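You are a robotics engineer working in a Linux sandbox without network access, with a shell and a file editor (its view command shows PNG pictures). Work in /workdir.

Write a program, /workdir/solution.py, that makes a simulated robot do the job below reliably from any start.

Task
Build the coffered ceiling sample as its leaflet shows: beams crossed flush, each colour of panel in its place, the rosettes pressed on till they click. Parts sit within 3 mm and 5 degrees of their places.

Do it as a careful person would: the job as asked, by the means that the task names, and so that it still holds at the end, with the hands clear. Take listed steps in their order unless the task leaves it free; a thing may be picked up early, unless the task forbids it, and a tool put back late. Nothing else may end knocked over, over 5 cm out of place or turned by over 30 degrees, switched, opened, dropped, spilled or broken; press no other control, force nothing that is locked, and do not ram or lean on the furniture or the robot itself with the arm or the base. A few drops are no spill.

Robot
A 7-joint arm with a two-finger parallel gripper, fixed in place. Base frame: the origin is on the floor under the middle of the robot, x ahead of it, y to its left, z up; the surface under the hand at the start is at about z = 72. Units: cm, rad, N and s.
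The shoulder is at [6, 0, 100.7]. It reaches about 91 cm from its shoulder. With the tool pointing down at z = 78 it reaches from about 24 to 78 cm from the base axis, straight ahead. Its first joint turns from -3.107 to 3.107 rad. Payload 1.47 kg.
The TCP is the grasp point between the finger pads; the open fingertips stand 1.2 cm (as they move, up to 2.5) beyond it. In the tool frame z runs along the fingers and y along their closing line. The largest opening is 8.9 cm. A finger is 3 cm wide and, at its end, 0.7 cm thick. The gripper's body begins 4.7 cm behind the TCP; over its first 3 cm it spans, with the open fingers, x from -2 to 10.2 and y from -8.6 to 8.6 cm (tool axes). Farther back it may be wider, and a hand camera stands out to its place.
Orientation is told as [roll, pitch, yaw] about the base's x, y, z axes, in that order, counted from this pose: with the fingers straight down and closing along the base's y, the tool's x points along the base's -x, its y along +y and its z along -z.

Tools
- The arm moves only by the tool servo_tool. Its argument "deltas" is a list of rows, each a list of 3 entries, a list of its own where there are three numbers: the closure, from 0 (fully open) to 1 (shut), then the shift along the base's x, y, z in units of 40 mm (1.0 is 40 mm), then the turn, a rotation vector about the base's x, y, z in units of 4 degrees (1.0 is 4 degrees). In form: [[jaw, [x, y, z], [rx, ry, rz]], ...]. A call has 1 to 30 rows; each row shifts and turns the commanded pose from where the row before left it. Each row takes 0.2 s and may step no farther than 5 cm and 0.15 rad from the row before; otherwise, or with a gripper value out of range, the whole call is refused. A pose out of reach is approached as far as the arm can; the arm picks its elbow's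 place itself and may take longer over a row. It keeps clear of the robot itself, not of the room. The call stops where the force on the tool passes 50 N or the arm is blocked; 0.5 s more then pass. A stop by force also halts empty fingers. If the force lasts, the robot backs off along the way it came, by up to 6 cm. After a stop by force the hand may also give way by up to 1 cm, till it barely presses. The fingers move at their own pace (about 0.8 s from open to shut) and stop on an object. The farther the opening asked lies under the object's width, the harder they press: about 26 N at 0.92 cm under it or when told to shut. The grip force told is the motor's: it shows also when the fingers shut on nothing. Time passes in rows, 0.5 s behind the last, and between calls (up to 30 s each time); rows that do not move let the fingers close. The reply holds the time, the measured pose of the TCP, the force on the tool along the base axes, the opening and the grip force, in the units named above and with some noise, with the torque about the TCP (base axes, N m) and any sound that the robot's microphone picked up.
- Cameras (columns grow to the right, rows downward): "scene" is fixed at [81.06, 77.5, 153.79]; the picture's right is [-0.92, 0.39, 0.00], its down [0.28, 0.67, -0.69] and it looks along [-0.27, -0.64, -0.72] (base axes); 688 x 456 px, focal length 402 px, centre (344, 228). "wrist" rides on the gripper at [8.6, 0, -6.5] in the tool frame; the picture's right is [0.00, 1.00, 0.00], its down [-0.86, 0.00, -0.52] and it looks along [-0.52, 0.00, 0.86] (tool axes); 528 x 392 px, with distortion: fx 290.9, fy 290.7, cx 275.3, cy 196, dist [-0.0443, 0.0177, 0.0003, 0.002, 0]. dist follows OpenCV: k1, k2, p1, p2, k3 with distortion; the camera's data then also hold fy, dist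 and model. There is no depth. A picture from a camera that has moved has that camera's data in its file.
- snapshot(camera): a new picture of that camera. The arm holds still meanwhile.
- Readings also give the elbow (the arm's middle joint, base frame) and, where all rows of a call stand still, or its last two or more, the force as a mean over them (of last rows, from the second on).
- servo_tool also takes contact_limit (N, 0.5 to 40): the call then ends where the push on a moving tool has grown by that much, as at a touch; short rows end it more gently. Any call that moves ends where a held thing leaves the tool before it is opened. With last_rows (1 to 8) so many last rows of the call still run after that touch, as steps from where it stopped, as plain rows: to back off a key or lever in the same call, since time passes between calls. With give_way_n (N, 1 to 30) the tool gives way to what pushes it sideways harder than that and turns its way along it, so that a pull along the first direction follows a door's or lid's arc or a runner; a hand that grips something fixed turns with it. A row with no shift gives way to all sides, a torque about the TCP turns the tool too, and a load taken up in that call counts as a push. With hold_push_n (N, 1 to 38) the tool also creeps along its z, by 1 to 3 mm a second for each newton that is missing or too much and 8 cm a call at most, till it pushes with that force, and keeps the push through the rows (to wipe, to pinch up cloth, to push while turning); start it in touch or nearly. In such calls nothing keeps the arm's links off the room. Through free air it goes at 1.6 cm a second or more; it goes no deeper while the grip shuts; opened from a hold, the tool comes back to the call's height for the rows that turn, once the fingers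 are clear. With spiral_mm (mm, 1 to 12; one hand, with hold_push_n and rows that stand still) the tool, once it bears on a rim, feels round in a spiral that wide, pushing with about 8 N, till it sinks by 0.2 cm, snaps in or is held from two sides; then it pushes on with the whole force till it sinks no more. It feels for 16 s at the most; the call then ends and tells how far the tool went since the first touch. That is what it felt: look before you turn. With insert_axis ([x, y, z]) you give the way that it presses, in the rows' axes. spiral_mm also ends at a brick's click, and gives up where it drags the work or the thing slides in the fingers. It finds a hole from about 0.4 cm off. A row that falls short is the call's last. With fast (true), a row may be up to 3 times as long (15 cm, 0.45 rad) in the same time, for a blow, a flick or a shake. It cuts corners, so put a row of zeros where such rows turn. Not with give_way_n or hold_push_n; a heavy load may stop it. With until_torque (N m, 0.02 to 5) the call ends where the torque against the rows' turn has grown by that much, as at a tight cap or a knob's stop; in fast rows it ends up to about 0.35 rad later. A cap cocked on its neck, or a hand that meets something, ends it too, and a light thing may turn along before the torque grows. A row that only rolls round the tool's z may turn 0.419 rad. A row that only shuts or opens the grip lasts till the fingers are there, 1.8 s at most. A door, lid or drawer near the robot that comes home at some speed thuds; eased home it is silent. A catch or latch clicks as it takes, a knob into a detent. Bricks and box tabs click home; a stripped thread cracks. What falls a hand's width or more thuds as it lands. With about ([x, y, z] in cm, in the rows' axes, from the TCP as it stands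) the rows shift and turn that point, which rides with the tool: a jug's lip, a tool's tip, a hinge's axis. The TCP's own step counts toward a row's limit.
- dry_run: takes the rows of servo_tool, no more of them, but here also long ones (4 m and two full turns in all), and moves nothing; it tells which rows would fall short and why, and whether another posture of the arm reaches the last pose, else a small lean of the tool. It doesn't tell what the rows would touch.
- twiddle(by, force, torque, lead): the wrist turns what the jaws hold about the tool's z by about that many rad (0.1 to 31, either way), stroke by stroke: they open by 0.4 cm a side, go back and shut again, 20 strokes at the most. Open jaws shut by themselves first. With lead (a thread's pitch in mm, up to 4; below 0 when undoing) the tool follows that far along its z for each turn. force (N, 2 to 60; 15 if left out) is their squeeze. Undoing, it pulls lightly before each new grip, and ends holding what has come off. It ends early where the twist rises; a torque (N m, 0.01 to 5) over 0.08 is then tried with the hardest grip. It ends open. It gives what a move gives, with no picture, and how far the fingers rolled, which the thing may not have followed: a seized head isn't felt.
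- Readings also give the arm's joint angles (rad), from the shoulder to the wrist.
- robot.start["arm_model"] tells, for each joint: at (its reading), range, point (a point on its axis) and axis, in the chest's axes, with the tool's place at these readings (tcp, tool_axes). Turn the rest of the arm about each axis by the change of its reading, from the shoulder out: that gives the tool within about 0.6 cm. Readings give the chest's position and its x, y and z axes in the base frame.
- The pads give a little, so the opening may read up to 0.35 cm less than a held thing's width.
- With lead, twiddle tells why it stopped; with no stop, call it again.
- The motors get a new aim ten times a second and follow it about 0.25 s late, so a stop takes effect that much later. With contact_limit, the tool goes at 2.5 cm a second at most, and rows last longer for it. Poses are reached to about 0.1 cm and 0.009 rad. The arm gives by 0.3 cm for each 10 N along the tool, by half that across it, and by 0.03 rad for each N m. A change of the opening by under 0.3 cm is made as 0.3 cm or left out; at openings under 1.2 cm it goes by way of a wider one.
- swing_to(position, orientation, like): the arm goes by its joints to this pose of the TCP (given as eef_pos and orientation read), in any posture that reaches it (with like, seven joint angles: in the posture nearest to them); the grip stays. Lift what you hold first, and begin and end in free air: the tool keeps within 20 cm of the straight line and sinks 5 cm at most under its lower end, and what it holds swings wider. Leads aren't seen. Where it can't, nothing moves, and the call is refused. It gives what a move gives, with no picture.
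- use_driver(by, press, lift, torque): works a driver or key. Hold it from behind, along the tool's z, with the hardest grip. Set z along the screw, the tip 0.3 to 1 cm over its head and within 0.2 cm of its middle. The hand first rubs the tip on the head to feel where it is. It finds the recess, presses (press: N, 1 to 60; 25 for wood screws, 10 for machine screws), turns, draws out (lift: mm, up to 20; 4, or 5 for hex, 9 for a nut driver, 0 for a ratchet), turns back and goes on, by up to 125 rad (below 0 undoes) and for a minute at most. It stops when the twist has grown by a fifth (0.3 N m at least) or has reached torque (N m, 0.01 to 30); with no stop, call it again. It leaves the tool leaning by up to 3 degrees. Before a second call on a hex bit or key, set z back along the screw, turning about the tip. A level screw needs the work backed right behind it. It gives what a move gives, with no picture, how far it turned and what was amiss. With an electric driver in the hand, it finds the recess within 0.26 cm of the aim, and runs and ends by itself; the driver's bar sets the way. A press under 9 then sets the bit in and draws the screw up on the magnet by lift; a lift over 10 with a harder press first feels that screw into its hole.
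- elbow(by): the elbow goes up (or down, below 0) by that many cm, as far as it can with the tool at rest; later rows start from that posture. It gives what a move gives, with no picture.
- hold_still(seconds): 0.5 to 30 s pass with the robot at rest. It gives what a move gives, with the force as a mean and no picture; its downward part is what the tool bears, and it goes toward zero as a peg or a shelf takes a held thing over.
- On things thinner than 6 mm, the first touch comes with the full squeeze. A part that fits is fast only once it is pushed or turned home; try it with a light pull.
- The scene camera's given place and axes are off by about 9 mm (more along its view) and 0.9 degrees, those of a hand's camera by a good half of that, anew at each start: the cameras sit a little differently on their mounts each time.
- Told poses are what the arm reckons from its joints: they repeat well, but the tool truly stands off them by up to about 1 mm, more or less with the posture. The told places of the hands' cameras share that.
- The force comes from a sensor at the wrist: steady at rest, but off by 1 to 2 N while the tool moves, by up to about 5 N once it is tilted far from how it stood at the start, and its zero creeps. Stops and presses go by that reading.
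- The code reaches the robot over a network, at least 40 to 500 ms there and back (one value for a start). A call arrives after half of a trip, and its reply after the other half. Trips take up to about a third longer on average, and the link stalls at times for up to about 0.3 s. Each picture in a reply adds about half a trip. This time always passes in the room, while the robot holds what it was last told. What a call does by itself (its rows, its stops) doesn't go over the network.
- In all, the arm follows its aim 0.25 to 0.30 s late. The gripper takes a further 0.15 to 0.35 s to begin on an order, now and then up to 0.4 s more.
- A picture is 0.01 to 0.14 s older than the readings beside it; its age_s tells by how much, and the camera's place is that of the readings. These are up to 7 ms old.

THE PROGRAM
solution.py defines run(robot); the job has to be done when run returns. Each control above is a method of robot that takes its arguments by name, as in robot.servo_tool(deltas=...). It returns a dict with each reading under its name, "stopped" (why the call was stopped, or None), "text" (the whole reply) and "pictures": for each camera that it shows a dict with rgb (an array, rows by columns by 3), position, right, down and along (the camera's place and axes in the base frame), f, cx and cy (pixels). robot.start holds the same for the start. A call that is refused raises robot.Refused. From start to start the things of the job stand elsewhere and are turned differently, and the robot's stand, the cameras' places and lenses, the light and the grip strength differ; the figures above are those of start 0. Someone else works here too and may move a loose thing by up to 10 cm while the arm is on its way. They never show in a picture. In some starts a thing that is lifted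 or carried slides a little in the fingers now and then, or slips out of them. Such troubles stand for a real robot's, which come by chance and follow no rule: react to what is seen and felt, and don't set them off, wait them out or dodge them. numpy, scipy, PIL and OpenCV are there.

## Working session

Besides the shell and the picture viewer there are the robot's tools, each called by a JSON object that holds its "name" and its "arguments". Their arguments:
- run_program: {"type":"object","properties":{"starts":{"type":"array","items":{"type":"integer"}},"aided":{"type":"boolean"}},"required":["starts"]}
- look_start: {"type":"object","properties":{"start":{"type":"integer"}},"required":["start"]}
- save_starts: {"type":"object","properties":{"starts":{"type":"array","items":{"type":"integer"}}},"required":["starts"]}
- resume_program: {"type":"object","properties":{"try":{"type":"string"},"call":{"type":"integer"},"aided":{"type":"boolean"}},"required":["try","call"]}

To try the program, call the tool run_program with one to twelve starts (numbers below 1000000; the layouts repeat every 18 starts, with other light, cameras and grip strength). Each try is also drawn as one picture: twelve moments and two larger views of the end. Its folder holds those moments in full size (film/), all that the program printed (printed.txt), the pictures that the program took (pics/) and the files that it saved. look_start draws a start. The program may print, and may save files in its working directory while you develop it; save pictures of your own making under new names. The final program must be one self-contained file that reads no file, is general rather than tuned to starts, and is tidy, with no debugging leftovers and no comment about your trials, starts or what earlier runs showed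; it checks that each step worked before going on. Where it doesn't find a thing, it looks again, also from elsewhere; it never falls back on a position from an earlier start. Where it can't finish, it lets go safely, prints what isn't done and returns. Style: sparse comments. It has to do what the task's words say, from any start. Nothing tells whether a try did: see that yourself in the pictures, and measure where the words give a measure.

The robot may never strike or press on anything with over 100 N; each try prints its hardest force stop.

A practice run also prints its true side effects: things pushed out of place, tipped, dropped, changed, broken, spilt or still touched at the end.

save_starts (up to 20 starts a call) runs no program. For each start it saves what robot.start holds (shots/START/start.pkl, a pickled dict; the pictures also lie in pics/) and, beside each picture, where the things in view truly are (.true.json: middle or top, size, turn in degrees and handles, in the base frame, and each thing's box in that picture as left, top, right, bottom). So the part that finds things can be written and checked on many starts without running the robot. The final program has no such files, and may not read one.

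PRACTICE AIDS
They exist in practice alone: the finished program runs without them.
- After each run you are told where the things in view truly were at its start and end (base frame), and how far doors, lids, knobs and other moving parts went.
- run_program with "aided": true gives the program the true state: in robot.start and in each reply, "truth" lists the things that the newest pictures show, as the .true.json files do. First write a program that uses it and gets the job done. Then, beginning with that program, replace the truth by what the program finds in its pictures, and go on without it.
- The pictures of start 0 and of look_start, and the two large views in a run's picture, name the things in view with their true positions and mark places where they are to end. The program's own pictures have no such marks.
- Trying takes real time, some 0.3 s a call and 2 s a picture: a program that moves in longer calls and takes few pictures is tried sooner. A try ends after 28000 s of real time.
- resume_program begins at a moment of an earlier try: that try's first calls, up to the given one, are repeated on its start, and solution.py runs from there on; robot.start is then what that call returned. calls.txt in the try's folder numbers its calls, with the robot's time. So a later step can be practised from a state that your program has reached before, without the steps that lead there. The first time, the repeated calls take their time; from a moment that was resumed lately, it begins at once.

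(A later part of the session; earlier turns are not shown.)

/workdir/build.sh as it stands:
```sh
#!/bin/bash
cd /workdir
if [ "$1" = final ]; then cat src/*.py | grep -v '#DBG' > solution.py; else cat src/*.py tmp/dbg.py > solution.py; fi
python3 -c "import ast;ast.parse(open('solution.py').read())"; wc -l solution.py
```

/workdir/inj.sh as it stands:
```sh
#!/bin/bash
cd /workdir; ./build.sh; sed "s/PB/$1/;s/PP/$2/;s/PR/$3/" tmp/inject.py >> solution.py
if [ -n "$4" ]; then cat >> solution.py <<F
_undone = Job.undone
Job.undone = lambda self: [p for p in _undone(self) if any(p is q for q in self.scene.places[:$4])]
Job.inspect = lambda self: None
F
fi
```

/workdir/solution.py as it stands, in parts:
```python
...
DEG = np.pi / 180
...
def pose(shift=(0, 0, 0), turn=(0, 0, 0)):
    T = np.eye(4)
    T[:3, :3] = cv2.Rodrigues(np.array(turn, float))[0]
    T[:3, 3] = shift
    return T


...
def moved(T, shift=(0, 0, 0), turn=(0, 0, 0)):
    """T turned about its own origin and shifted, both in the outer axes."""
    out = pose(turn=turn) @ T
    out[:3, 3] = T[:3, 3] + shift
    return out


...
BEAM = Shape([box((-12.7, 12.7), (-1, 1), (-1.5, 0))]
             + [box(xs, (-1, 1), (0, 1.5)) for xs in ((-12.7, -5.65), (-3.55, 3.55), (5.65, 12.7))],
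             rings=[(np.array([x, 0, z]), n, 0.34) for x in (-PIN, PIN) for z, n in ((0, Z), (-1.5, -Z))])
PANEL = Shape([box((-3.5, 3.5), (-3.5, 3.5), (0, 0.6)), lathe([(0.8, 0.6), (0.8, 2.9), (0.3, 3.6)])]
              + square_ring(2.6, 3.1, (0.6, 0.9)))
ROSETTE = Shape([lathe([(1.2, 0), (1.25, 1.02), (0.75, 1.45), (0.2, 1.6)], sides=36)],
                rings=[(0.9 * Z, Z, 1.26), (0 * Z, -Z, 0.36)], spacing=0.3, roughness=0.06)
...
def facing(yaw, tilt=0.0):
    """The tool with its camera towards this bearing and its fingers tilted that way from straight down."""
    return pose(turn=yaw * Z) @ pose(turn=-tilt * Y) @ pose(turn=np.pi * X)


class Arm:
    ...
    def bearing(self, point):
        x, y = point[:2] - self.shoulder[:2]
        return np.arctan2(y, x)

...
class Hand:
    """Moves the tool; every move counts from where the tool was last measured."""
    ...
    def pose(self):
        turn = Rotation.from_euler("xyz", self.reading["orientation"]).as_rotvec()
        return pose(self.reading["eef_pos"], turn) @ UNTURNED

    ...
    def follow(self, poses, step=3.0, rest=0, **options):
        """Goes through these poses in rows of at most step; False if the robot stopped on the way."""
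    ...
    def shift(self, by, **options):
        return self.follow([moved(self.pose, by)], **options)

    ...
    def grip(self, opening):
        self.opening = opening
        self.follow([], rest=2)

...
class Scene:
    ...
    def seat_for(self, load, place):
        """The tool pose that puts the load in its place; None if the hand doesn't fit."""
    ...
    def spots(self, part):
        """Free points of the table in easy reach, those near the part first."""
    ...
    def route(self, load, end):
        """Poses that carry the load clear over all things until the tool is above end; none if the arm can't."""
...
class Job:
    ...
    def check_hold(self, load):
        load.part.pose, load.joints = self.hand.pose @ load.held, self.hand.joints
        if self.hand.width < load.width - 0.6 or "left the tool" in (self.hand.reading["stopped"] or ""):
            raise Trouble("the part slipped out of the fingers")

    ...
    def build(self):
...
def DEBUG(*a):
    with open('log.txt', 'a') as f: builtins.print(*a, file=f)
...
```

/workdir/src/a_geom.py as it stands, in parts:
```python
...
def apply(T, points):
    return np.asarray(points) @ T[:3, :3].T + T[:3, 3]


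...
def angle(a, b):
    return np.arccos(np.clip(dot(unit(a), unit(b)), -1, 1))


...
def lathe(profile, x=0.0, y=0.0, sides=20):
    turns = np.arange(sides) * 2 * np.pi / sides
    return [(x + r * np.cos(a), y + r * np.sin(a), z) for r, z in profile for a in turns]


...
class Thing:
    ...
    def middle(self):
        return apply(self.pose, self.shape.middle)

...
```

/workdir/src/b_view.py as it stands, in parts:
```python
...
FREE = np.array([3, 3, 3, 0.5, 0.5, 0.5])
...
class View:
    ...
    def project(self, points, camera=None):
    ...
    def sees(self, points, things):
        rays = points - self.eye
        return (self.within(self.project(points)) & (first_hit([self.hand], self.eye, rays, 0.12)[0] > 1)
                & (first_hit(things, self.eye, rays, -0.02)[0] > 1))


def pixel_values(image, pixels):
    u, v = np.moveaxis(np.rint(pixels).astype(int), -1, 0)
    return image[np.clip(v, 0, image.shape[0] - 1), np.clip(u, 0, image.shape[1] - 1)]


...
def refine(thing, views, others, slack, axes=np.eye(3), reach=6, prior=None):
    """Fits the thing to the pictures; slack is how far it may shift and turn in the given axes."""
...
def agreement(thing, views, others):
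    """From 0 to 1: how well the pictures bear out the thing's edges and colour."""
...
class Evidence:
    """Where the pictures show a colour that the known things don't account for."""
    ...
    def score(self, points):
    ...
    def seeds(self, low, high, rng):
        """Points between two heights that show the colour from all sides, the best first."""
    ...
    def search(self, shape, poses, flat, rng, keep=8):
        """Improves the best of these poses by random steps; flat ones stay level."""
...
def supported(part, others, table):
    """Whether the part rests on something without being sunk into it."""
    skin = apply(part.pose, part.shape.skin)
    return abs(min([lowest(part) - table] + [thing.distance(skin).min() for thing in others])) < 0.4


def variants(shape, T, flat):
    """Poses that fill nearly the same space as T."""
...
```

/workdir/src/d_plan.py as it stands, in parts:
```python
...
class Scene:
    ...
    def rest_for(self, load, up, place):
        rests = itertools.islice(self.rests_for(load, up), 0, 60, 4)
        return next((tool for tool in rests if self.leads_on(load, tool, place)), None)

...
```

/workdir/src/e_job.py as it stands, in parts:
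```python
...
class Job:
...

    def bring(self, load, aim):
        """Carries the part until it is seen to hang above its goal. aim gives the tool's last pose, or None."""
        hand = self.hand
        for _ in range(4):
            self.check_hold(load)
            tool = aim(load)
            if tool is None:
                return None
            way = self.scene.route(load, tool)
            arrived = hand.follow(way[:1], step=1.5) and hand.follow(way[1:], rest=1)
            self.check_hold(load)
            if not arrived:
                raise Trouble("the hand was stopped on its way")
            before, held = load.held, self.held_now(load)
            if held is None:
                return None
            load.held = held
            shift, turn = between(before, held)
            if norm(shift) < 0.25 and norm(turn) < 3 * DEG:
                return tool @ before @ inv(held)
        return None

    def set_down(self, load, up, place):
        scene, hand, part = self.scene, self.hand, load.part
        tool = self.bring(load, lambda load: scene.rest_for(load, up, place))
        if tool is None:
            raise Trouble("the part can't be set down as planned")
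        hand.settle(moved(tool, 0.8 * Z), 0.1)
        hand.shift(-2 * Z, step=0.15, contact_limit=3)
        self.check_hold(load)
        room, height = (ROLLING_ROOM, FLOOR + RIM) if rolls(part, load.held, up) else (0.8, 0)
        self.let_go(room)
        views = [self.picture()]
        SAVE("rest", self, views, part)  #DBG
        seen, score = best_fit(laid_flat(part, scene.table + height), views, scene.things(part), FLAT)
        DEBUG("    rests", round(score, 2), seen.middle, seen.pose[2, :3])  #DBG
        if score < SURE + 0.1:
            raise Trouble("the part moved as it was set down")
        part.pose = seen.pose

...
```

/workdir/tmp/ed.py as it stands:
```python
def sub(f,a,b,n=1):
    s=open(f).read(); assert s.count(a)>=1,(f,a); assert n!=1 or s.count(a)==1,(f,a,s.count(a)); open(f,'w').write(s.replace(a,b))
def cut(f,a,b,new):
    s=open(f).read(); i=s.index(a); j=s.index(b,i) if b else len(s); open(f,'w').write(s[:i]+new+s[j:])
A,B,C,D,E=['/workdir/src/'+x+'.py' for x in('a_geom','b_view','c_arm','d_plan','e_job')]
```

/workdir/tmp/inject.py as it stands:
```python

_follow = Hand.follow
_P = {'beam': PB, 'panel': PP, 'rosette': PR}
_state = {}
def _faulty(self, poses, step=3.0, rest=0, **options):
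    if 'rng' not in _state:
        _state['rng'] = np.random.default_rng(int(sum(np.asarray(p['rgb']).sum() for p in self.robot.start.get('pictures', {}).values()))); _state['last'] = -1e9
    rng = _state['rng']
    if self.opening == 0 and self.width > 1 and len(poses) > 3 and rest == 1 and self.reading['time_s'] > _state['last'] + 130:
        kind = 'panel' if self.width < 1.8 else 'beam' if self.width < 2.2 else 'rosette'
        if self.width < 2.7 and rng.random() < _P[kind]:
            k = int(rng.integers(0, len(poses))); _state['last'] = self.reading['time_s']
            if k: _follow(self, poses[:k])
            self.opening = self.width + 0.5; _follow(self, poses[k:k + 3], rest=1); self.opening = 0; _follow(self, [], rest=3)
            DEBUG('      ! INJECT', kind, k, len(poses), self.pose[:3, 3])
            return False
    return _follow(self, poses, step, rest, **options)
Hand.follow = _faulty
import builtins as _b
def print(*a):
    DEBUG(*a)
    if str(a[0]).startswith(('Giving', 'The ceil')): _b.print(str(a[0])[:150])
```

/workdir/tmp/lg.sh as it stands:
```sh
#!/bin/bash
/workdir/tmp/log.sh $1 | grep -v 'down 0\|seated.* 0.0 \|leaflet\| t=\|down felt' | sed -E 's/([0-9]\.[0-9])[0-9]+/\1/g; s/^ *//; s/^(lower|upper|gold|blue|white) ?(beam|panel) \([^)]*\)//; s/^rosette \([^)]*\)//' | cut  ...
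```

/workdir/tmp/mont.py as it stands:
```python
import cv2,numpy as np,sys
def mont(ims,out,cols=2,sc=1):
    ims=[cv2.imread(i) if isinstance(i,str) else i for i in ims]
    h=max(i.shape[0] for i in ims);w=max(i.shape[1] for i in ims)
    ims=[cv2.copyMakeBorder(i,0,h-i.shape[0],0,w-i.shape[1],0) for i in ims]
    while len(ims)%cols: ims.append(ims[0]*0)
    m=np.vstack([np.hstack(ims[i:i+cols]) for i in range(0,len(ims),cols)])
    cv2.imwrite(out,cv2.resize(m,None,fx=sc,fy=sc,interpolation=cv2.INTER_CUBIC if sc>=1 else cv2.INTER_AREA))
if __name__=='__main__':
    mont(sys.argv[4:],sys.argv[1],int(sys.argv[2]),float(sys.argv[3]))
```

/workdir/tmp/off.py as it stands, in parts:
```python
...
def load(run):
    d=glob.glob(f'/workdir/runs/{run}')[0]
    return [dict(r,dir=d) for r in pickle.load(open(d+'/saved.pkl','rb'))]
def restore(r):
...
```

View /workdir/tmp/ph.png

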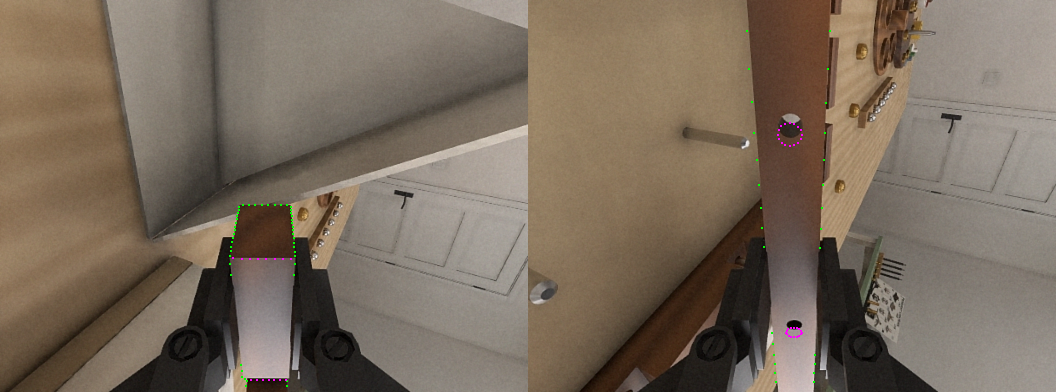

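```bash
cd /workdir/tmp && cat > e35.py <<'EOF'
from ed import *
sub(E,'''    def bring(self, load, aim):
''','''    def bring(self, load, aim, exact=True):
''')
sub(E,'''            if held is None:
                return None
            load.held = held''','''            if held is None:
                return None if exact else tool
            load.held = held''')
sub(E,"scene.rest_for(load, up, place))","scene.rest_for(load, up, place), exact=False)")
EOF
python3 e35.py; cd ..; ./inj.sh 0.8 0 0 4
```

```text
1624 solution.py
```

{"name": "run_program", "arguments": {"starts": [18,22,26,29,30,34,35,36], "aided": true}}

```text
start 18: the program ran to its end; ended at 320 s after 170 calls; force stops 0; side effects: none; picture: runs/030_start18/film.png
truly, at the start (base frame, cm): 
truly, at the end (base frame, cm): 
The ceiling sample is built.

start 22: the program ran to its end; ended at 449 s after 216 calls; force stops 0; side effects: none; picture: runs/030_start22/film.png
truly, at the start (base frame, cm): 
truly, at the end (base frame, cm): ceiling beam middle [62.6, 5.0, 75.5], turned -90.0 degrees; ceiling beam middle [53.4, 5.0, 75.5], turned -90.0 degrees; ceiling beam middle [58.0, 0.4, 75.5], turned 180.0 degrees; ceiling beam middle [57.9, 9.6, 75.5], turned -180.0 degrees; coffer panel middle [74.4, -17.4, 73.8], turned 85.0 degrees; coffer panel middle [67.2, -26.9, 73.8], turned 80.0 degrees; coffer panel middle [76.5, -38.6, 73.8], turned 72.0 degrees; coffer panel middle [61.6, -16.7, 73.8], turned 100.0 degrees; coffer panel middle [56.7, -27.2, 73.8], turned 92.0 degrees; coffer panel middle [57.0, -38.7, 73.8], turned 86.0 degrees; coffer panel middle [44.7, -27.7, 73.8], turned 92.0 degrees; coffer panel middle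 [43.5, -38.3, 73.8], turned 86.0 degrees; rosette middle [66.9, 48.6, 72.8], turned 69.0 degrees; rosette middle [49.1, 37.7, 72.8], turned 81.0 degrees; rosette middle [58.9, 49.4, 72.8], turned 122.0 degrees; rosette middle [44.7, 48.2, 72.8], turned 69.0 degrees
The ceiling sample is built.

start 26: the program ran to its end; ended at 351 s after 184 calls; force stops 0; side effects: none; picture: runs/030_start26/film.png
truly, at the start (base frame, cm): 
truly, at the end (base frame, cm): 
The ceiling sample is built.

start 29: the program ran to its end; ended at 295 s after 142 calls; force stops 0; side effects: none; picture: runs/030_start29/film.png
truly, at the start (base frame, cm): 
truly, at the end (base frame, cm): 
The ceiling sample is built.

start 30: the program ran to its end; ended at 432 s after 226 calls; force stops 0; side effects: none; picture: runs/030_start30/film.png
truly, at the start (base frame, cm): 
truly, at the end (base frame, cm): 
The ceiling sample is built.

start 34: the program ran to its end; ended at 366 s after 187 calls; force stops 0; side effects: none; picture: runs/030_start34/film.png
truly, at the start (base frame, cm): 
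truly, at the end (base frame, cm): 
The ceiling sample is built.

start 35: the program ran to its end; ended at 385 s after 204 calls; force stops 0; side effects: none; picture: runs/030_start35/film.png
truly, at the start (base frame, cm): 
truly, at the end (base frame, cm): 
The ceiling sample is built.

start 36: the simulator could not run this start; take another
```

```bash
cd /workdir; for s in 18 22 26 29 30 34 35 36; do tmp/lg.sh 030_start$s 40 | grep -v '^seed'; done
```

```text
== 030_start18
! INJECT beam 8 16 [60.3 11.0 83.2]
: the part slipped out of the fingers
 from [60.1 12.7 77.6] [0.1 0.0 0.9] up None 101.8
! INJECT beam 11 13 [57.9 9.4 82.4]
 from [57.9 11.7 77.0] [-0. -0.0 -1. ] up None 264.7
The ceiling sample is built.
== 030_start22
! INJECT beam 0 16 [56.4 20.1 82.9]
: the part slipped out of the fingers
 from [55.6 23.0 73.4] [-0. 0. 1.] up None 108.9
held [0.4 0.9] [-0.0 0.0 0.3] [-0.0 -0.0 -0.0] SLID
! INJECT beam 10 15 [59.2 5.1 82.4]
 from [60.1 6.2 77.9] [ 0.0 1. -0.0] up [ 0. -0. -1.] 243.8
held [0.6 0.8] [0.0 0.0 0.5] [-0.0 -0.0 -0.0] SLID
! INJECT beam 5 14 [57.8 23.6 81.5]
 from [57.6 28.2 73.4] [ 0. -0. -1.] up None 392.6
The ceiling sample is built.
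== 030_start26
! INJECT beam 11 15 [62.3 6.3 82.8]
: the part slipped out of the fingers
 from [62.0 5.7 75.3] [-0.0 0.0 1. ] up None 106.5
! INJECT beam 3 14 [61.0 27.9 79.1]
 from [61.5 31.6 73.4] [ 0. 0. -1.] up None 271.8
! 289.9 [61.4, 31.6, 78.1] 0.0 ['stopped in row 3: the held thing left the tool']
 from [61.4 31.6 73.4] [-0. 0. -1.] up None 307.2
The ceiling sample is built.
== 030_start29
! INJECT beam 8 17 [60.5 12.3 82.6]
: the part slipped out of the fingers
 from [60.7 13.3 77.5] [-0.1 -0.1 0.9] up None 109.9
The ceiling sample is built.
== 030_start30
: the fingers didn't get hold of the part
 from [67.8 24.5 73.4] [0. 0. 1.] up None 83.8
! INJECT beam 12 14 [58.0 0.2 82.3]
: the part slipped out of the fingers
 from [58.3 2.3 78.2] [-0. 0.9 -0.2] up [-0. 0. -1.] 195.3
held [0.0 0.1] [ 0.0 -0.0 0.3] [-0.0 0.0 0.0]
! INJECT beam 8 14 [57.8 16.5 81.7]
 from [57.4 25.6 72.9] [ 0. -1. -0.] up [-0. 0. -1.] 329.0
The ceiling sample is built.
== 030_start34
: the fingers didn't get hold of the part
 from [67.4 27.6 73.5 ] [ 0. -0. 1.] up None 97.8
! INJECT beam 12 16 [54.0 6.6 82.6]
: the part slipped out of the fingers
 from [56.4 8.9 77.3 ] [-0.1 0.0 0.9] up None 183.7
! INJECT beam 5 14 [58.9 23.5 81.7]
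 from [59.2 27.4 73.5] [ 0. 0. -1.] up None 322.8
The ceiling sample is built.
== 030_start35
! INJECT beam 0 16 [65.0 21.3 81.9]
: the part slipped out of the fingers
 from [63.9 25.0 73.3] [-0. -0. 1.] up None 102.3
! 169.2 [67.7, 30.4, 79.2] 0.0 ['stopped in row 3: the held thing left the tool']
seated upper beam (+0, -5) 0.0 [ 0.1 -0.0 0.0] [-0. -0.0 0.0]
 from [67.5 30.3 73.4] [-0. 0. 1.] up None 186.4
: the fingers didn't get hold of the part
 from [60.2 27.8 73.3] [0. 0. 1.] up None 216.2
! INJECT beam 0 16 [58.9 23.4 81.7]
 from [59.8 25.9 73.3] [0. 0. 1.] up None 253.8
The ceiling sample is built.
== 030_start36Traceback (most recent call last):
  File "<stdin>", line 2, in <module>
FileNotFoundError: [Errno 2] No such file or directory: '/workdir/runs/030_start36/printed.txt'
```

```bash
cd /workdir && for r in 030_start30 030_start34 030_start35 026_start4; do echo == $r; grep -B4 -A3 "didn't get hold" runs/$r/log.txt | cut -c1-150; done; echo; grep -A12 '169.2' runs/030_start35/log.txt | cut -c1-150; grep -B4 -A4 'held \[0.0' runs/030_start30/log.txt | cut -c1-150
```

```text
== 030_start30
frame [57.986  4.955 73.984] [-0.  0.  0.] mount [-0.303 -0.097 -0.7  ] [0.005 0.001 0.004] [-0.045  0.026] [40.371 40.58  72.245]
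lower beam (+5, +0) from [58.42  24.437 73.51 ] [-0.  0.  1.] up None 41.2
    seen 0.91 [ 0.019  0.009 -0.002] [-0. -0.  0.] tilt 0
lower beam (+5, +0): the fingers didn't get hold of the part
   seed brown [65.579 25.2   72.342] 7205 0.89 0.89 [67.873 24.552 73.48 ] [0.001 0.002 1.   ]
lower beam (+5, +0) from [67.872 24.553 73.479] [0. 0. 1.] up None 83.8
    seen 0.88 [ 0.007  0.004 -0.005] [ 0. -0. -0.] tilt 0
== 030_start34
frame [58.014  4.982 74.076] [-0.  0.  0.] mount [ 0.127 -0.394 -0.672] [ 0.003  0.008 -0.003] [0.125 0.138] [41.075 39.511 72.249]
lower beam (+5, +0) from [60.723 23.713 73.572] [-0. -0.  1.] up None 49.0
    seen 0.86 [0.024 0.011 0.038] [ 0.     0.    -0.001] tilt 0
lower beam (+5, +0): the fingers didn't get hold of the part
   seed brown [62.878 26.993 73.314] 7818 0.86 0.85 [67.448 27.679 73.561] [-0.     0.003  1.   ]
lower beam (+5, +0) from [67.448 27.683 73.56 ] [ 0. -0.  1.] up None 97.8
    seen 0.87 [-0.003 -0.007  0.033] [-0.  0.  0.] tilt 0
== 030_start35
    seated upper beam (+0, -5) 0.04 [ 0.105 -0.066  0.002] [-0.    -0.002  0.005]
   seed brown [75.094 30.709 77.672] 14952 0.85 0.85 [67.54  30.36  73.424] [-0.     0.003  1.   ]
lower beam (-5, +0) from [67.54  30.358 73.428] [-0.  0.  1.] up None 186.4
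    seen 0.93 [ 0.043 -0.047 -0.01 ] [ 0. -0. -0.] tilt 0
lower beam (-5, +0): the fingers didn't get hold of the part
   seed brown [54.306 27.88  72.827] 8747 0.83 0.83 [60.201 27.814 73.364] [-0.002 -0.002  1.   ]
lower beam (-5, +0) from [60.202 27.816 73.377] [0. 0. 1.] up None 216.2
    seen 0.89 [0.028 0.    0.037] [-0.     0.     0.001] tilt 0
== 026_start4
    seated lower beam (-5, +0) 0.9 [-0.074  0.025 -0.002] [-0.001 -0.003 -0.008]
upper beam (+0, -5) from [67.322 35.691 73.606] [ 0. -0. -1.] up None 138.6
    seen 0.83 [ 0.009  0.02  -0.091] [ 0. -0. -0.] tilt 0
    grip 0.0 [ 0.07  0.08 -0.03] [-0.2  0.  -0.4]
upper beam (+0, -5): the fingers didn't get hold of the part
    seated upper beam (+0, -5) 0.0 [0. 0. 0.] [-0. -0. -0.]
   seed brown [55.211 30.592 78.829] 16049 0.88 0.0 [50.029 27.477 67.627] [ 0.821  0.135 -0.555]
upper beam (+0, -5) from [61.296 29.035 73.486] [-0. -0. -1.] up None 166.7

      ! 169.2 [67.7, 30.47, 79.27] 0.0 ['stopped in row 3: the held thing left the tool; the commanded pose is now the measured one']
lower beam (-5, +0): the part slipped out of the fingers
    seated lower beam (-5, +0) 0.0 [-0.024  0.136 -0.002] [-0.002  0.003 -0.018]
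    seated upper beam (+0, -5) 0.04 [ 0.105 -0.066  0.002] [-0.    -0.002  0.005]
   seed brown [75.094 30.709 77.672] 14952 0.85 0.85 [67.54  30.36  73.424] [-0.     0.003  1.   ]
lower beam (-5, +0) from [67.54  30.358 73.428] [-0.  0.  1.] up None 186.4
    seen 0.93 [ 0.043 -0.047 -0.01 ] [ 0. -0. -0.] tilt 0
lower beam (-5, +0): the fingers didn't get hold of the part
   seed brown [54.306 27.88  72.827] 8747 0.83 0.83 [60.201 27.814 73.364] [-0.002 -0.002  1.   ]
lower beam (-5, +0) from [60.202 27.816 73.377] [0. 0. 1.] up None 216.2
    seen 0.89 [0.028 0.    0.037] [-0.     0.     0.001] tilt 0
    grip 2.0 [ 0.091 -0.028  0.02 ] [-0.2  0.   0. ]
      ! INJECT beam 0 16 [58.94 23.49 81.75]
   seed brown [60.961  2.205 78.788] 7575 0.0 0.79 [58.33   2.333 78.273] [-0.     0.975 -0.224]
upper beam (+0, -5) from [58.33   2.333 78.273] [-0.     0.975 -0.224] up [-0.  0. -1.] 195.3
    seen 0.89 [ 0.002 -0.022  0.031] [-0. -0.  0.] tilt 16
    grip 3.01 [-0.019  0.04   0.043] [0.  0.  0.5]
    held [0.082 0.125] [-0.074  0.078 -0.018] [-0.002  0.02  -0.006] | [ 0.09  -0.001  0.373] [-0.002  0.065  0.001] 
    rests 0.86 [47.088  3.918 78.508] [ 0. -0. -1.]
upper beam (+0, -5) from [47.088  3.918 78.508] [ 0. -0. -1.] up None 255.5
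    seen 0.94 [-0.004 -0.009 -0.031] [ 0.    -0.     0.001] tilt 0
    grip 1.99 [ 0.077  0.053 -0.003] [ 0.2 -0.4  0. ]
```

```bash
cd /workdir && cat > tmp/inject2.py <<'EOF'

_follow = Hand.follow
_MODES = MODES
_state = {'rng': np.random.default_rng(SEED), 'done': set()}
_insert = Job.insert
def _bad_insert(self, load, place):
    kind = {BEAM: 'b', PANEL: 'p', ROSETTE: 'r'}[place.shape]
    if place.name not in _state['done'] and _MODES.get(kind):
        _state['done'].add(place.name); mode = _MODES[kind].pop(0); rng = _state['rng']; hand = self.hand
        if mode == 'cell':
            tool = self.scene.seat_for(load, place); hand.follow(self.scene.route(load, tool)[:1]); hand.follow(self.scene.route(load, tool)[1:])
            hand.shift(np.r_[rng.choice([-1, 1], 2) * rng.uniform(1.0, 3.0, 2), 0])
        elif mode == 'tumble':
            hand.shift(9 * Z)
            spot = next(self.scene.spots(load.part))
            T = moved(facing(self.arm.bearing(spot) + np.sign(spot[1]) * 0.5, rng.uniform(45, 65) * DEG), (*spot[:2], 83))
            hand.follow([T], rest=1)
        if mode:
            hand.grip(hand.width + 1.5); hand.follow([], rest=3); hand.grip(0)
            DEBUG('      ! INJECT', mode, hand.pose[:3, 3])
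            self.check_hold(load)
    return _insert(self, load, place)
Job.insert = _bad_insert
import builtins as _b
def print(*a):
    DEBUG(*a)
    if str(a[0]).startswith(('Giving', 'The ceil')): _b.print(str(a[0])[:150])
EOF
cat > inj2.sh <<'EOF'
#!/bin/bash
cd /workdir; ./build.sh; sed "s/= MODES/= $1/;s/SEED/$2/" tmp/inject2.py >> solution.py
EOF
chmod +x inj2.sh; ./inj2.sh "{'p':['tumble','','tumble','','','tumble'],'r':['cell','tumble','cell','tumble']}" "None"
```

```text
1624 solution.py
```

{"name": "run_program", "arguments": {"starts": [0,4,16], "aided": true}}

```text
start 0: the program ran to its end; ended at 2748 s after 1356 calls; force stops 0; side effects: none; picture: runs/031_start0/film.png
truly, at the start (base frame, cm): 
truly, at the end (base frame, cm): ceiling beam middle [62.6, 5.0, 75.5], turned -90.0 degrees; ceiling beam middle [53.4, 5.0, 75.5], turned -90.0 degrees; ceiling beam middle [58.0, 0.5, 75.5], turned -180.0 degrees; ceiling beam middle [58.0, 9.6, 75.5], turned -180.0 degrees; coffer panel middle [58.0, 5.1, 75.8], turned 90.0 degrees; coffer panel middle [67.2, -4.1, 75.8], turned 90.0 degrees; coffer panel middle [48.8, 5.0, 75.8], turned 91.0 degrees; coffer panel middle [67.3, 14.2, 75.8], turned 90.0 degrees; coffer panel middle [57.9, 14.2, 75.8], turned 90.0 degrees; coffer panel middle [58.1, -4.1, 75.8], turned 90.0 degrees; coffer panel middle [48.8, 14.3, 75.8], turned -180.0 degrees; coffer panel middle [67.3, 5.1, 75.8], turned 90.0 degrees; coffer panel middle [48.8, -4.1, 75.8], turned -180.0 degrees; rosette middle [53.4, 9.6, 77.8], turned 42.0 degrees; rosette middle [53.4, 0.4, 77.8], turned 166.0 degrees; rosette middle [55.7, 6.6, 75.4], turned 25.0 degrees
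Giving up, as the rosette (+5, +5) keeps failing. Not done:

start 4: the program ran to its end; ended at 1577 s after 955 calls; force stops 0; side effects: none; picture: runs/031_start4/film.png
truly, at the start (base frame, cm): 
truly, at the end (base frame, cm): ceiling beam middle [62.6, 5.0, 75.5], turned -90.0 degrees; ceiling beam middle [53.4, 5.0, 75.5], turned -90.0 degrees; ceiling beam middle [58.1, 0.4, 75.5], turned 180.0 degrees; ceiling beam middle [58.1, 9.6, 75.5], turned -180.0 degrees; coffer panel middle [58.1, 5.1, 75.8], turned 90.0 degrees; coffer panel middle [67.3, -4.1, 75.8], turned 90.0 degrees; coffer panel middle [58.1, -4.2, 75.8], turned 90.0 degrees; coffer panel middle [48.8, 14.2, 75.8], turned 90.0 degrees; coffer panel middle [58.1, 14.3, 75.8], turned 90.0 degrees; coffer panel middle [48.8, 5.1, 75.8], turned 90.0 degrees; coffer panel middle [67.2, 14.2, 75.8], turned 90.0 degrees; coffer panel middle [67.3, 5.0, 75.8], turned 90.0 degrees; coffer panel middle [48.9, -4.1, 75.8], turned 90.0 degrees; rosette middle [64.3, 0.2, 78.2], turned -94.0 degrees; rosette middle [55.8, -5.2, 75.8], turned -6.0 degrees; rosette middle [53.4, 0.4, 77.8], turned 84.0 degrees
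Giving up, as the rosette (+5, -5) keeps failing. Not done:

start 16: the program ran to its end; ended at 3117 s after 1609 calls; force stops 0; side effects: none; picture: runs/031_start16/film.png
truly, at the start (base frame, cm): 
truly, at the end (base frame, cm): ceiling beam middle [62.6, 5.0, 75.5], turned -89.0 degrees; ceiling beam middle [53.4, 5.0, 75.5], turned -90.0 degrees; ceiling beam middle [58.0, 0.5, 75.5], turned 180.0 degrees; ceiling beam middle [58.0, 9.6, 75.5], turned 180.0 degrees; coffer panel middle [58.0, 5.0, 75.8], turned 90.0 degrees; coffer panel middle [67.3, -4.1, 75.8], turned 90.0 degrees; coffer panel middle [59.9, -18.2, 73.8], turned 46.0 degrees; coffer panel middle [67.2, 14.3, 75.8], turned 90.0 degrees; coffer panel middle [57.9, 14.2, 75.8], turned 91.0 degrees; coffer panel middle [48.9, 5.0, 75.8], turned -180.0 degrees; coffer panel middle [48.8, 14.2, 75.8], turned 90.0 degrees; coffer panel middle [67.2, 5.0, 75.8], turned 90.0 degrees; coffer panel middle [48.9, -4.2, 75.8], turned -180.0 degrees; rosette middle [57.6, -17.8, 73.4], turned -107.0 degrees; rosette middle [73.7, 47.4, 72.8], turned 121.0 degrees; rosette middle [57.7, 47.8, 72.8], turned 113.0 degrees
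Giving up, as the blue panel (+0, -9) keeps failing. Not done:
```

```bash
cd /workdir; for s in 0 4 16; do tmp/lg.sh 031_start$s 60 | grep -v '^seed\|^seated'; done
```

```text
== 031_start0
! INJECT tumble [ 70.1 -15.9 83.0]
: the part slipped out of the fingers
 from [ 72.3 -17.2 73.8 ] [-0. -0. 1.] up None 274.7
! INJECT tumble [ 38.0 -26. 82.9]
 from [ 38.2 -29.6 73.8] [ 0. -0. 1.] up None 402.6
held [0.5 0.7] [0.0 0.0 0.4 ] [ 0.0 -0.0 0.0] SLID
! INJECT tumble [ 58.0 -18.0 83.0]
 from [ 60.5 -19.9 73.8] [0. 0. 1.] up None 663.2
! INJECT cell [51.2 3.4 82.3]
 from [50.9 4.4 75.3] [ 0.0 -0.0 0.9] up None 897.1
! 975.6 [57.9, 40.0, 83.1] 3.8 ['heard: thud']
! INJECT tumble [57.9 40.0 83.1]
 from [47.6 47.9 72.8] [-0. 0. 1.] up None 999.0
! INJECT cell [55.7 6.6 82.2]
 from [69.2 51.3 72.8] [0. 0. 1.] up [0. 0. 1.] 1195.1
: no such part is to be seen
: the hand can't get at the part
Giving up, as the rosette (+5, +5) keeps failing. Not done: rosette (+5, +5)
== 031_start4
! INJECT tumble [ 70.0 -16.0 83.0]
: the part slipped out of the fingers
 from [ 72.0 -17.2 73.8] [-0. -0. 1.] up None 264.7
! INJECT tumble [ 46.0 -27.9 83.0]
 from [ 48.1 -31.1 73.7] [ 0. -0. 1.] up None 375.4
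! INJECT tumble [ 58.0 -18.0 83.1]
 from [ 45.5 -17.1 73.7] [0. 0. 1.] up None 542.1
! INJECT cell [56.4 -1.1 82.2]
 from [58.9 49.4 72.8] [0. 0. 1.] up [0. 0. 1.] 739.5
held [0.7 0.8] [-0.1 0.0 0.2] [ 0. 0.1 -0. ] SLID
! INJECT tumble [56.1 37.8 83.0]
 from [64.4 37.8 73.2] [0.0 0.1 0.9] up None 866.2
down [-0.5 0.6 0.6 ] [-7.6 5.8 6.5] False
held [0.5 0.8] [-0.3 -0.0 -0.3] [-0.0 -0.0 0. ] SLID
held [0.8 0.9] [ 0.4 0.0 -0.3] [0.0 0.0 0.0] SLID
held [0.7 0.8] [ 0.2 -0.0 -0.4] [-0. 0.0 0.0] SLID
held [0.7 0.8] [ 0.2 -0.0 -0.4] [-0.0 0.0 0.0] SLID
down [-0.1 -0.5 0.7 ] [-2.4 -7.5 7.3] False
held [0.5 0.8 ] [ 0.2 0.0 -0.5] [ 0.0 -0.1 0.0] SLID
held [0.7 0.8] [ 0.2 0.0 -0.4] [-0. 0.0 0. ] SLID
down [-0.2 -0.8 0.6] [ 2.7 -5.7 4.3] False
held [0.6 0.8] [ 0.3 -0.0 -0.5 ] [ 0.0 -0.0 0.0] SLID
held [0.7 0.8] [ 0.2 -0.0 -0.4] [ 0.0 0.0 -0.0] SLID
held [0.7 0.8 ] [ 0.3 -0.0 -0.5] [ 0.0 0.0 -0.0] SLID
: the part doesn't sit in its place
 from [64.0 0.0 78.3] [-0.1 -0.0 0.9] up None 1242.4
held [0.6 0.8] [ 0.1 -0.0 0.0] [-0. 0.2 -0.0] SLID
held [0.5 0.8] [ 0.0 -0.0 -0.6] [-0.0 -0.0 0.0 ] SLID
: the part can't be set down as planned
 from [62.7 0.4 79.1] [0.0 0.0 0.9] up None 1325.4
held [0.7 0.8] [-0.0 0.0 0.0] [-0.0 0.0 0.0] SLID
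down [-0.8 0.8 0.7] [-0.3 -0.2 -0.2] False
held [0.6 0.8] [-0.1 0.0 -0.1] [-0.0 0.1 0.0] SLID
held [0.7 0.8] [ 0.1 0.0 -0.3] [ 0.0 0.0 -0.0] SLID
down [0.1 0.0 0.7] [-0.5 -0.8 3.4] False
held [0.6 0.8] [ 0.1 0.0 -0.4] [ 0. -0.1 0.0] SLID
down [0.3 0.3 0.6] [ 2.2 -2.5 3.7] False
held [0.5 0.8] [ 0.3 -0.0 -0.6 ] [-0.0 -0.0 -0.0] SLID
 from [64.3 0.2 78.1] [0.6 0.7 0.0] up [0.2 0.1 0.9] 1521.5
Giving up, as the rosette (+5, -5) keeps failing. Not done: rosette (+5, -5), rosette (-5, +5), rosette (+5, +5)
== 031_start16
! INJECT tumble [ 70.1 -16.0 82.9]
: the part slipped out of the fingers
 from [ 72.0 -16.6 73.8] [ 0. -0. 1.] up None 266.6
! INJECT tumble [ 52.0 -30.0 82.9]
 from [ 53.7 -33.0 73.9] [ 0. -0. 1.] up None 381.3
: the fingers didn't get hold of the part
 from [ 73.4 -46.0 73.9] [0. 0. 1.] up [-0. -0. 1.] 489.6
! INJECT tumble [ 60.0 -17.9 83.0]
 from [ 62.0 -19.9 73.9] [ 0. -0. 1.] up None 591.6
! INJECT cell [55.7 -1.8 82.2]
 from [58.0 -4.1 75.8] [-0. -0. 1.] up [-0. -0. 1.] 820.9
held [0.7 0.8] [-0.0 -0.0 0.1] [-0.0 0.0 0.0] SLID
```

```bash
cd /workdir && python3 - <<'EOF'
import glob,re,os
from collections import Counter
car=Counter()
for d in sorted(glob.glob('runs/0*')):
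    f=d+'/log.txt'
    if not os.path.exists(f): f=d+'/printed.txt'
    if not os.path.exists(f) or d<'runs/008': continue
    inj=False; head=''; pos=''
    for l in open(f):
        if ' from [' in l and not l.startswith(' '): head=l; inj=False; pos=''; car[l.split(' (')[0].split()[-1]]+=1
        if 'INJECT' in l: inj=True
        if 'left the tool' in l: pos=l.split('[')[1].split(']')[0]
        if 'slipped out' in l and not inj: print(d[5:],head.split(' (')[0],re.sub(r'(\.\d)\d+',r'\1',head.split('[')[1].split(']')[0]),'->',pos)
print(car)
EOF
cd tmp; cat > t28.py <<'EOF'
from off import *
im=[]
for run,t0,pt in (('031_start0',1150,(55.7,6.6,75.4)),('031_start4',690,(55.8,-5.2,75.8)),('031_start4',835,(64.4,37.8,73)),('031_start16',860,(57.6,-17.8,73.4))):
    r=[r for r in load(run) if r['tag']=='stock' and r['time']>t0][0]
    vs,p,th=restore(r); row=[]; print(run,r['time'],len(vs))
    for v in vs[:3]:
        c=v.project(np.array(pt)); row.append(cv2.resize(cv2.getRectSubPix(v.rgb[...,::-1].copy(),(70,56),tuple(map(float,c))),None,fx=4,fy=4,interpolation=cv2.INTER_CUBIC))
    im.append(np.vstack(row))
cv2.imwrite('ph.png',np.hstack(im))
EOF
timeout 550 python3 t28.py; grep -A8 'INJECT cell \[56' ../runs/031_start4/log.txt | cut -c1-130;  grep -A4 'INJECT tumble \[56' ../runs/031_start4/log.txt | cut -c1-130; grep -A22 'INJECT cell' ../runs/031_start16/log.txt | cut -c1-130
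```

```text
008_start0 white panel  40.0 -38.4   73.8 -> 43.46, -25.05, 78.83
010_start0 blue panel  57.8 -27.1   73.7 -> 57.89, -15.24, 82.4
010_start1 rosette 77.8 43.1 72.8 -> 77.03, 42.71, 77.03
010_start2 blue panel  57.9 -26.3  73.8  -> 57.8, -14.75, 82.48
022_start10 white panel 37.1 -4.7 73.9 -> 37.23, -4.68, 82.59
022_start10 white panel  67.1 -26.2   73.9 -> 67.26, -12.46, 82.59
023_start17 lower beam 64.4 13.7 77.4 -> 64.48, 13.56, 83.46
024_start1 upper beam 64.8 36.9 73.4 -> 61.17, 17.21, 81.78
024_start1 upper beam 59.2 42.4 73.4 -> 58.81, 29.89, 79.68
024_start7 upper beam 59.5 35.6 73.5 -> 58.52, 15.19, 81.98
026_start0 upper beam 55.5 36.6 73.5 -> 55.55, 36.15, 77.46
029_start1 upper beam  50.0 -27.9  73.5 -> 50.07, -28.0, 79.31
030_start26 upper beam 61.5  31.6 73.4 -> 61.49, 31.62, 78.18
030_start35 lower beam 67.6 30.5 73.4  -> 67.7, 30.47, 79.27
Counter({'beam': 325, 'panel': 278, 'rosette': 207})
031_start0 1164.7 11
031_start4 717.8 3
031_start4 866.2 3
031_start16 880.2 3
      ! INJECT cell [56.46 -1.17 82.24]
rosette (-5, -5): the part slipped out of the fingers
   seed gold [55.442 -5.152 76.61 ] 98 0.0 0.0 [55.71  -5.31  75.755] [ 0.845 -0.433 -0.314]
   seed gold [55.66  -4.916 75.129] 1 0.0 0.0 [55.944 -5.445 76.265] [-0.305 -0.952 -0.016]
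   seed gold [55.669 -5.161 76.815] 316 0.0 0.0 [55.108 -5.225 75.633] [-0.47  -0.806 -0.361]
   seed gold [55.797 -5.067 75.169] 184 0.0 0.0 [55.048 -5.496 75.526] [ 0.387  0.919 -0.072]
   seed gold [36.279 75.775 77.608] 182 0.0 0.0 [36.611 76.114 76.508] [0.87  0.466 0.158]
   seed gold [37.515 74.353 79.252] 110 0.0 0.0 [37.314 75.074 78.687] [0.182 0.731 0.657]
   seed gold [35.583 76.757 75.628] 66 0.44 0.0 [35.585 77.579 75.793] [-0.209  0.768  0.605]
      ! INJECT tumble [56.11 37.89 83.05]
rosette (+5, -5): the part slipped out of the fingers
   seed gold [63.485 37.86  73.012] 417 0.74 0.86 [64.441 37.867 73.276] [0.035 0.123 0.992]
rosette (+5, -5) from [64.441 37.867 73.276] [0.035 0.123 0.992] up None 866.2
    seen 0.84 [-0.074 -0.005 -0.006] [-0.    -0.    -0.027] tilt 6
      ! INJECT cell [55.76 -1.87 82.24]
rosette (-5, -5): the part slipped out of the fingers
   seed gold [56.778 -5.705 75.766] 311 0.0 0.8 [56.101 -5.449 76.036] [-0.081 -0.032  0.996]
rosette (-5, -5) from [58.067 -4.115 75.865] [-0. -0.  1.] up [-0. -0.  1.] 820.9
    seen 0.75 [-0.003 -0.014  0.004] [-0.    -0.    -0.008] tilt 0
    grip 1.6 [ 0.07  -0.015 -0.11 ] [0.  0.1 0.7]
    held [0.79  0.856] [ 0.045 -0.046  0.026] [ 0.004 -0.004 -0.006] | [ 0.036 -0.043  0.099] [-0.004  0.008 -0.004] 
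    rests 0.75 [ 59.906 -17.949  73.862] [0. 0. 1.]
    seated rosette (+5, +5) 0.0 [0.038 0.096 0.001] [-0.001  0.     0.   ]
   seed gold [ 57.256 -16.684  73.867] 487 0.42 0.76 [ 57.558 -17.538  74.   ] [0.014 0.002 1.   ]
blue panel (+0, -9) from [ 59.906 -17.949  73.862] [0. 0. 1.] up None 880.2
    seen 0.82 [-0.01  -0.014  0.009] [-0.    -0.     0.001] tilt 0
    grip 1.6 [-0.044  0.025  0.018] [-0.5  0.2  0.6]
    held [0.831 0.844] [ 0.05  -0.031 -0.015] [-0.     0.003  0.   ] | [ 0.085 -0.03  -0.033] [0.001 0.013 0.002] 
    down 0 [ 0.045 -0.013  0.032] [-0.6  0.1  0.9] True
    seated blue panel (+0, -9) 0.67 [ 0.072 -0.018 -0.001] [-0.002 -0.006  0.002]
   seed gold [56.727 -5.794 75.81 ] 547 0.0 0.81 [56.136 -5.456 76.002] [-0.03   0.006  1.   ]
rosette (-5, -5) from [58.067 -4.115 75.865] [-0. -0.  1.] up [-0. -0.  1.] 926.3
    seen 0.76 [ 0.038 -0.049  0.002] [-0.    -0.    -0.002] tilt 0
    grip 1.6 [ 0.035  0.061 -0.008] [-0.2  0.1  0.5]
    held [0.855 0.857] [-0.009 -0.026 -0.013] [-0.002 -0.    -0.006] | [ 0.005 -0.027 -0.029] [-0.003  0.    -0.007] 
    rests 0.73 [ 59.987 -17.999  73.865] [0. 0. 1.]
    seated rosette (+5, +5) 0.0 [-0.009  0.19   0.001] [-0.001  0.     0.   ]
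```

View /workdir/tmp/ph.png

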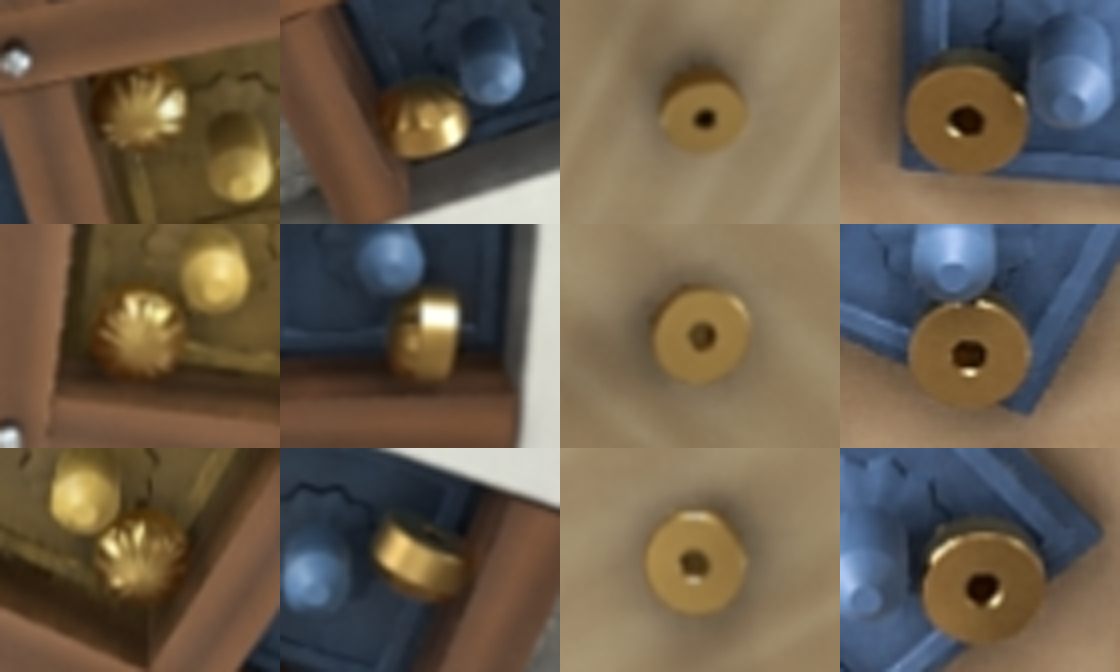

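```bash
cd /workdir/tmp && cat > t29.py <<'EOF'
from off import *
def hole(part,views,others):
    pts=apply(part.pose,[(0,0,0)]+lathe([(0.8,0)],sides=12)); out=[]
    for v in views:
        if angle(v.eye-pts[0],-part.pose[:3,2])<60*DEG and v.sees(pts,others).all():
            b=pixel_values(v.image,v.project(pts))[:,:2].mean(1); out.append(round(float(b[1:].min()/b[0]),2))
    return out
rng=np.random.default_rng(0)
for run,t0,pt in (('031_start0',880,(50.9,4.4,75.4)),('031_start0',980,(47.6,47.9,72.8)),('031_start4',690,(55.8,-5.2,75.8)),('031_start4',835,(64.4,37.8,73)),('031_start16',860,(57.6,-17.8,73.4)),('031_start16',800,(56.1,-5.4,75.6))):
    r=[r for r in load(run) if r['tag']=='stock' and r['time']>t0][0]
    vs,p,th=restore(r); ev=Evidence(vs,'gold',th); print(run,pt,len(ev.seeds(72.2,81,rng)))
    T=pose(np.array(pt)-0.8*Z); print(' rate',ev.search(ROSETTE,np.array([T]*8),False,rng)[1][0])
    fits=[refine(Thing(ROSETTE,'gold',V),vs,th,FREE) for V in variants(ROSETTE,T,False)]
    fits.sort(key=lambda f:-agreement(f,vs,th)); seen=[]
    for f in fits:
        if any(angle(f.pose[:3,2],u)<.5 for u in seen) or len(seen)>3: continue
        seen.append(f.pose[:3,2])
        print('  ',round(agreement(f,vs,th),2),f.middle.round(1),f.pose[:3,2].round(1),supported(f,th,r['table']),round(ev.score(apply(f.pose,ROSETTE.core[:200])).mean(),2),hole(f,vs,th))
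EOF
timeout 550 python3 t29.py
```

```text
031_start0 (50.9, 4.4, 75.4) 170
 rate 0.5469967768143634
   0.67 [51.1  4.4 75.2] [ 0.5 -0.6  0.7] True 0.38 []
   0.65 [51.1  4.3 75.1] [ 0.2 -1.  -0.1] True 0.43 []
   0.64 [50.7  4.5 75. ] [-0.9  0.1 -0.4] True 0.38 []
   0.64 [50.9  4.7 75.2] [-0.2  0.7  0.7] True 0.37 []
031_start0 (47.6, 47.9, 72.8) 328
 rate 0.006857142959322248
   0.78 [47.7 48.  72.7] [ 0.6 -0.1  0.8] False 0.0 []
   0.74 [47.6 47.7 72.6] [ 0.  -1.   0.3] False 0.0 []
   0.67 [47.6 48.2 72.6] [-0.   1.  -0.1] False 0.0 []
   0.0 [47.6 48.  72.7] [0.  0.1 1. ] True 0.0 []
031_start4 (55.8, -5.2, 75.8) 93
 rate 0.07335981177634933
   0.48 [55.8 -5.2 75.7] [ 0.1  1.  -0. ] True -0.01 []
   0.45 [55.7 -5.2 76.1] [-0.5  0.8  0.2] True 0.11 []
   0.39 [56.  -5.5 75.8] [ 0.9 -0.5  0.1] True -0.1 []
   0.39 [56.  -5.4 76. ] [ 0.  -1.  -0.2] True 0.0 [0.79]
031_start4 (64.4, 37.8, 73) 529
 rate 0.8216939828833753
   0.86 [64.4 37.9 73.3] [ 0.  -0.1  1. ] True 0.76 []
   0.85 [64.4 37.9 72.7] [-0.1  0.  -1. ] True 0.76 [1.61, 1.23, 1.28]
   0.73 [64.3 38.  73.4] [-0.4  0.5  0.8] True 0.77 []
   0.7 [64.2 38.  73.3] [-0.7  0.1  0.7] True 0.78 []
031_start16 (57.6, -17.8, 73.4) 502
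 rate 0.778684369398623
   0.77 [ 57.6 -17.5  74. ] [-0. -0.  1.] True 0.57 []
   0.7 [ 57.5 -17.5  73.5] [-0.1  0.1 -1. ] True 0.46 [1.39, 1.28, 1.41]
   0.7 [ 57.4 -17.6  74.2] [-0.6 -0.   0.8] True 0.7 []
   0.68 [ 57.4 -17.4  74.2] [-0.4  0.4  0.8] True 0.71 []
031_start16 (56.1, -5.4, 75.6) 295
 rate 0.7867012471568825
   0.74 [56.1 -5.5 76.2] [-0.  -0.2  1. ] True 0.53 []
   0.71 [56.2 -5.2 76.2] [0.2 0.6 0.8] True 0.6 []
   0.7 [55.9 -5.6 76.3] [-0.6 -0.3  0.7] True 0.7 []
   0.7 [56.1 -5.3 75.9] [-0.2  0.4 -0.9] True 0.59 [0.67, 1.21, 1.45]
```

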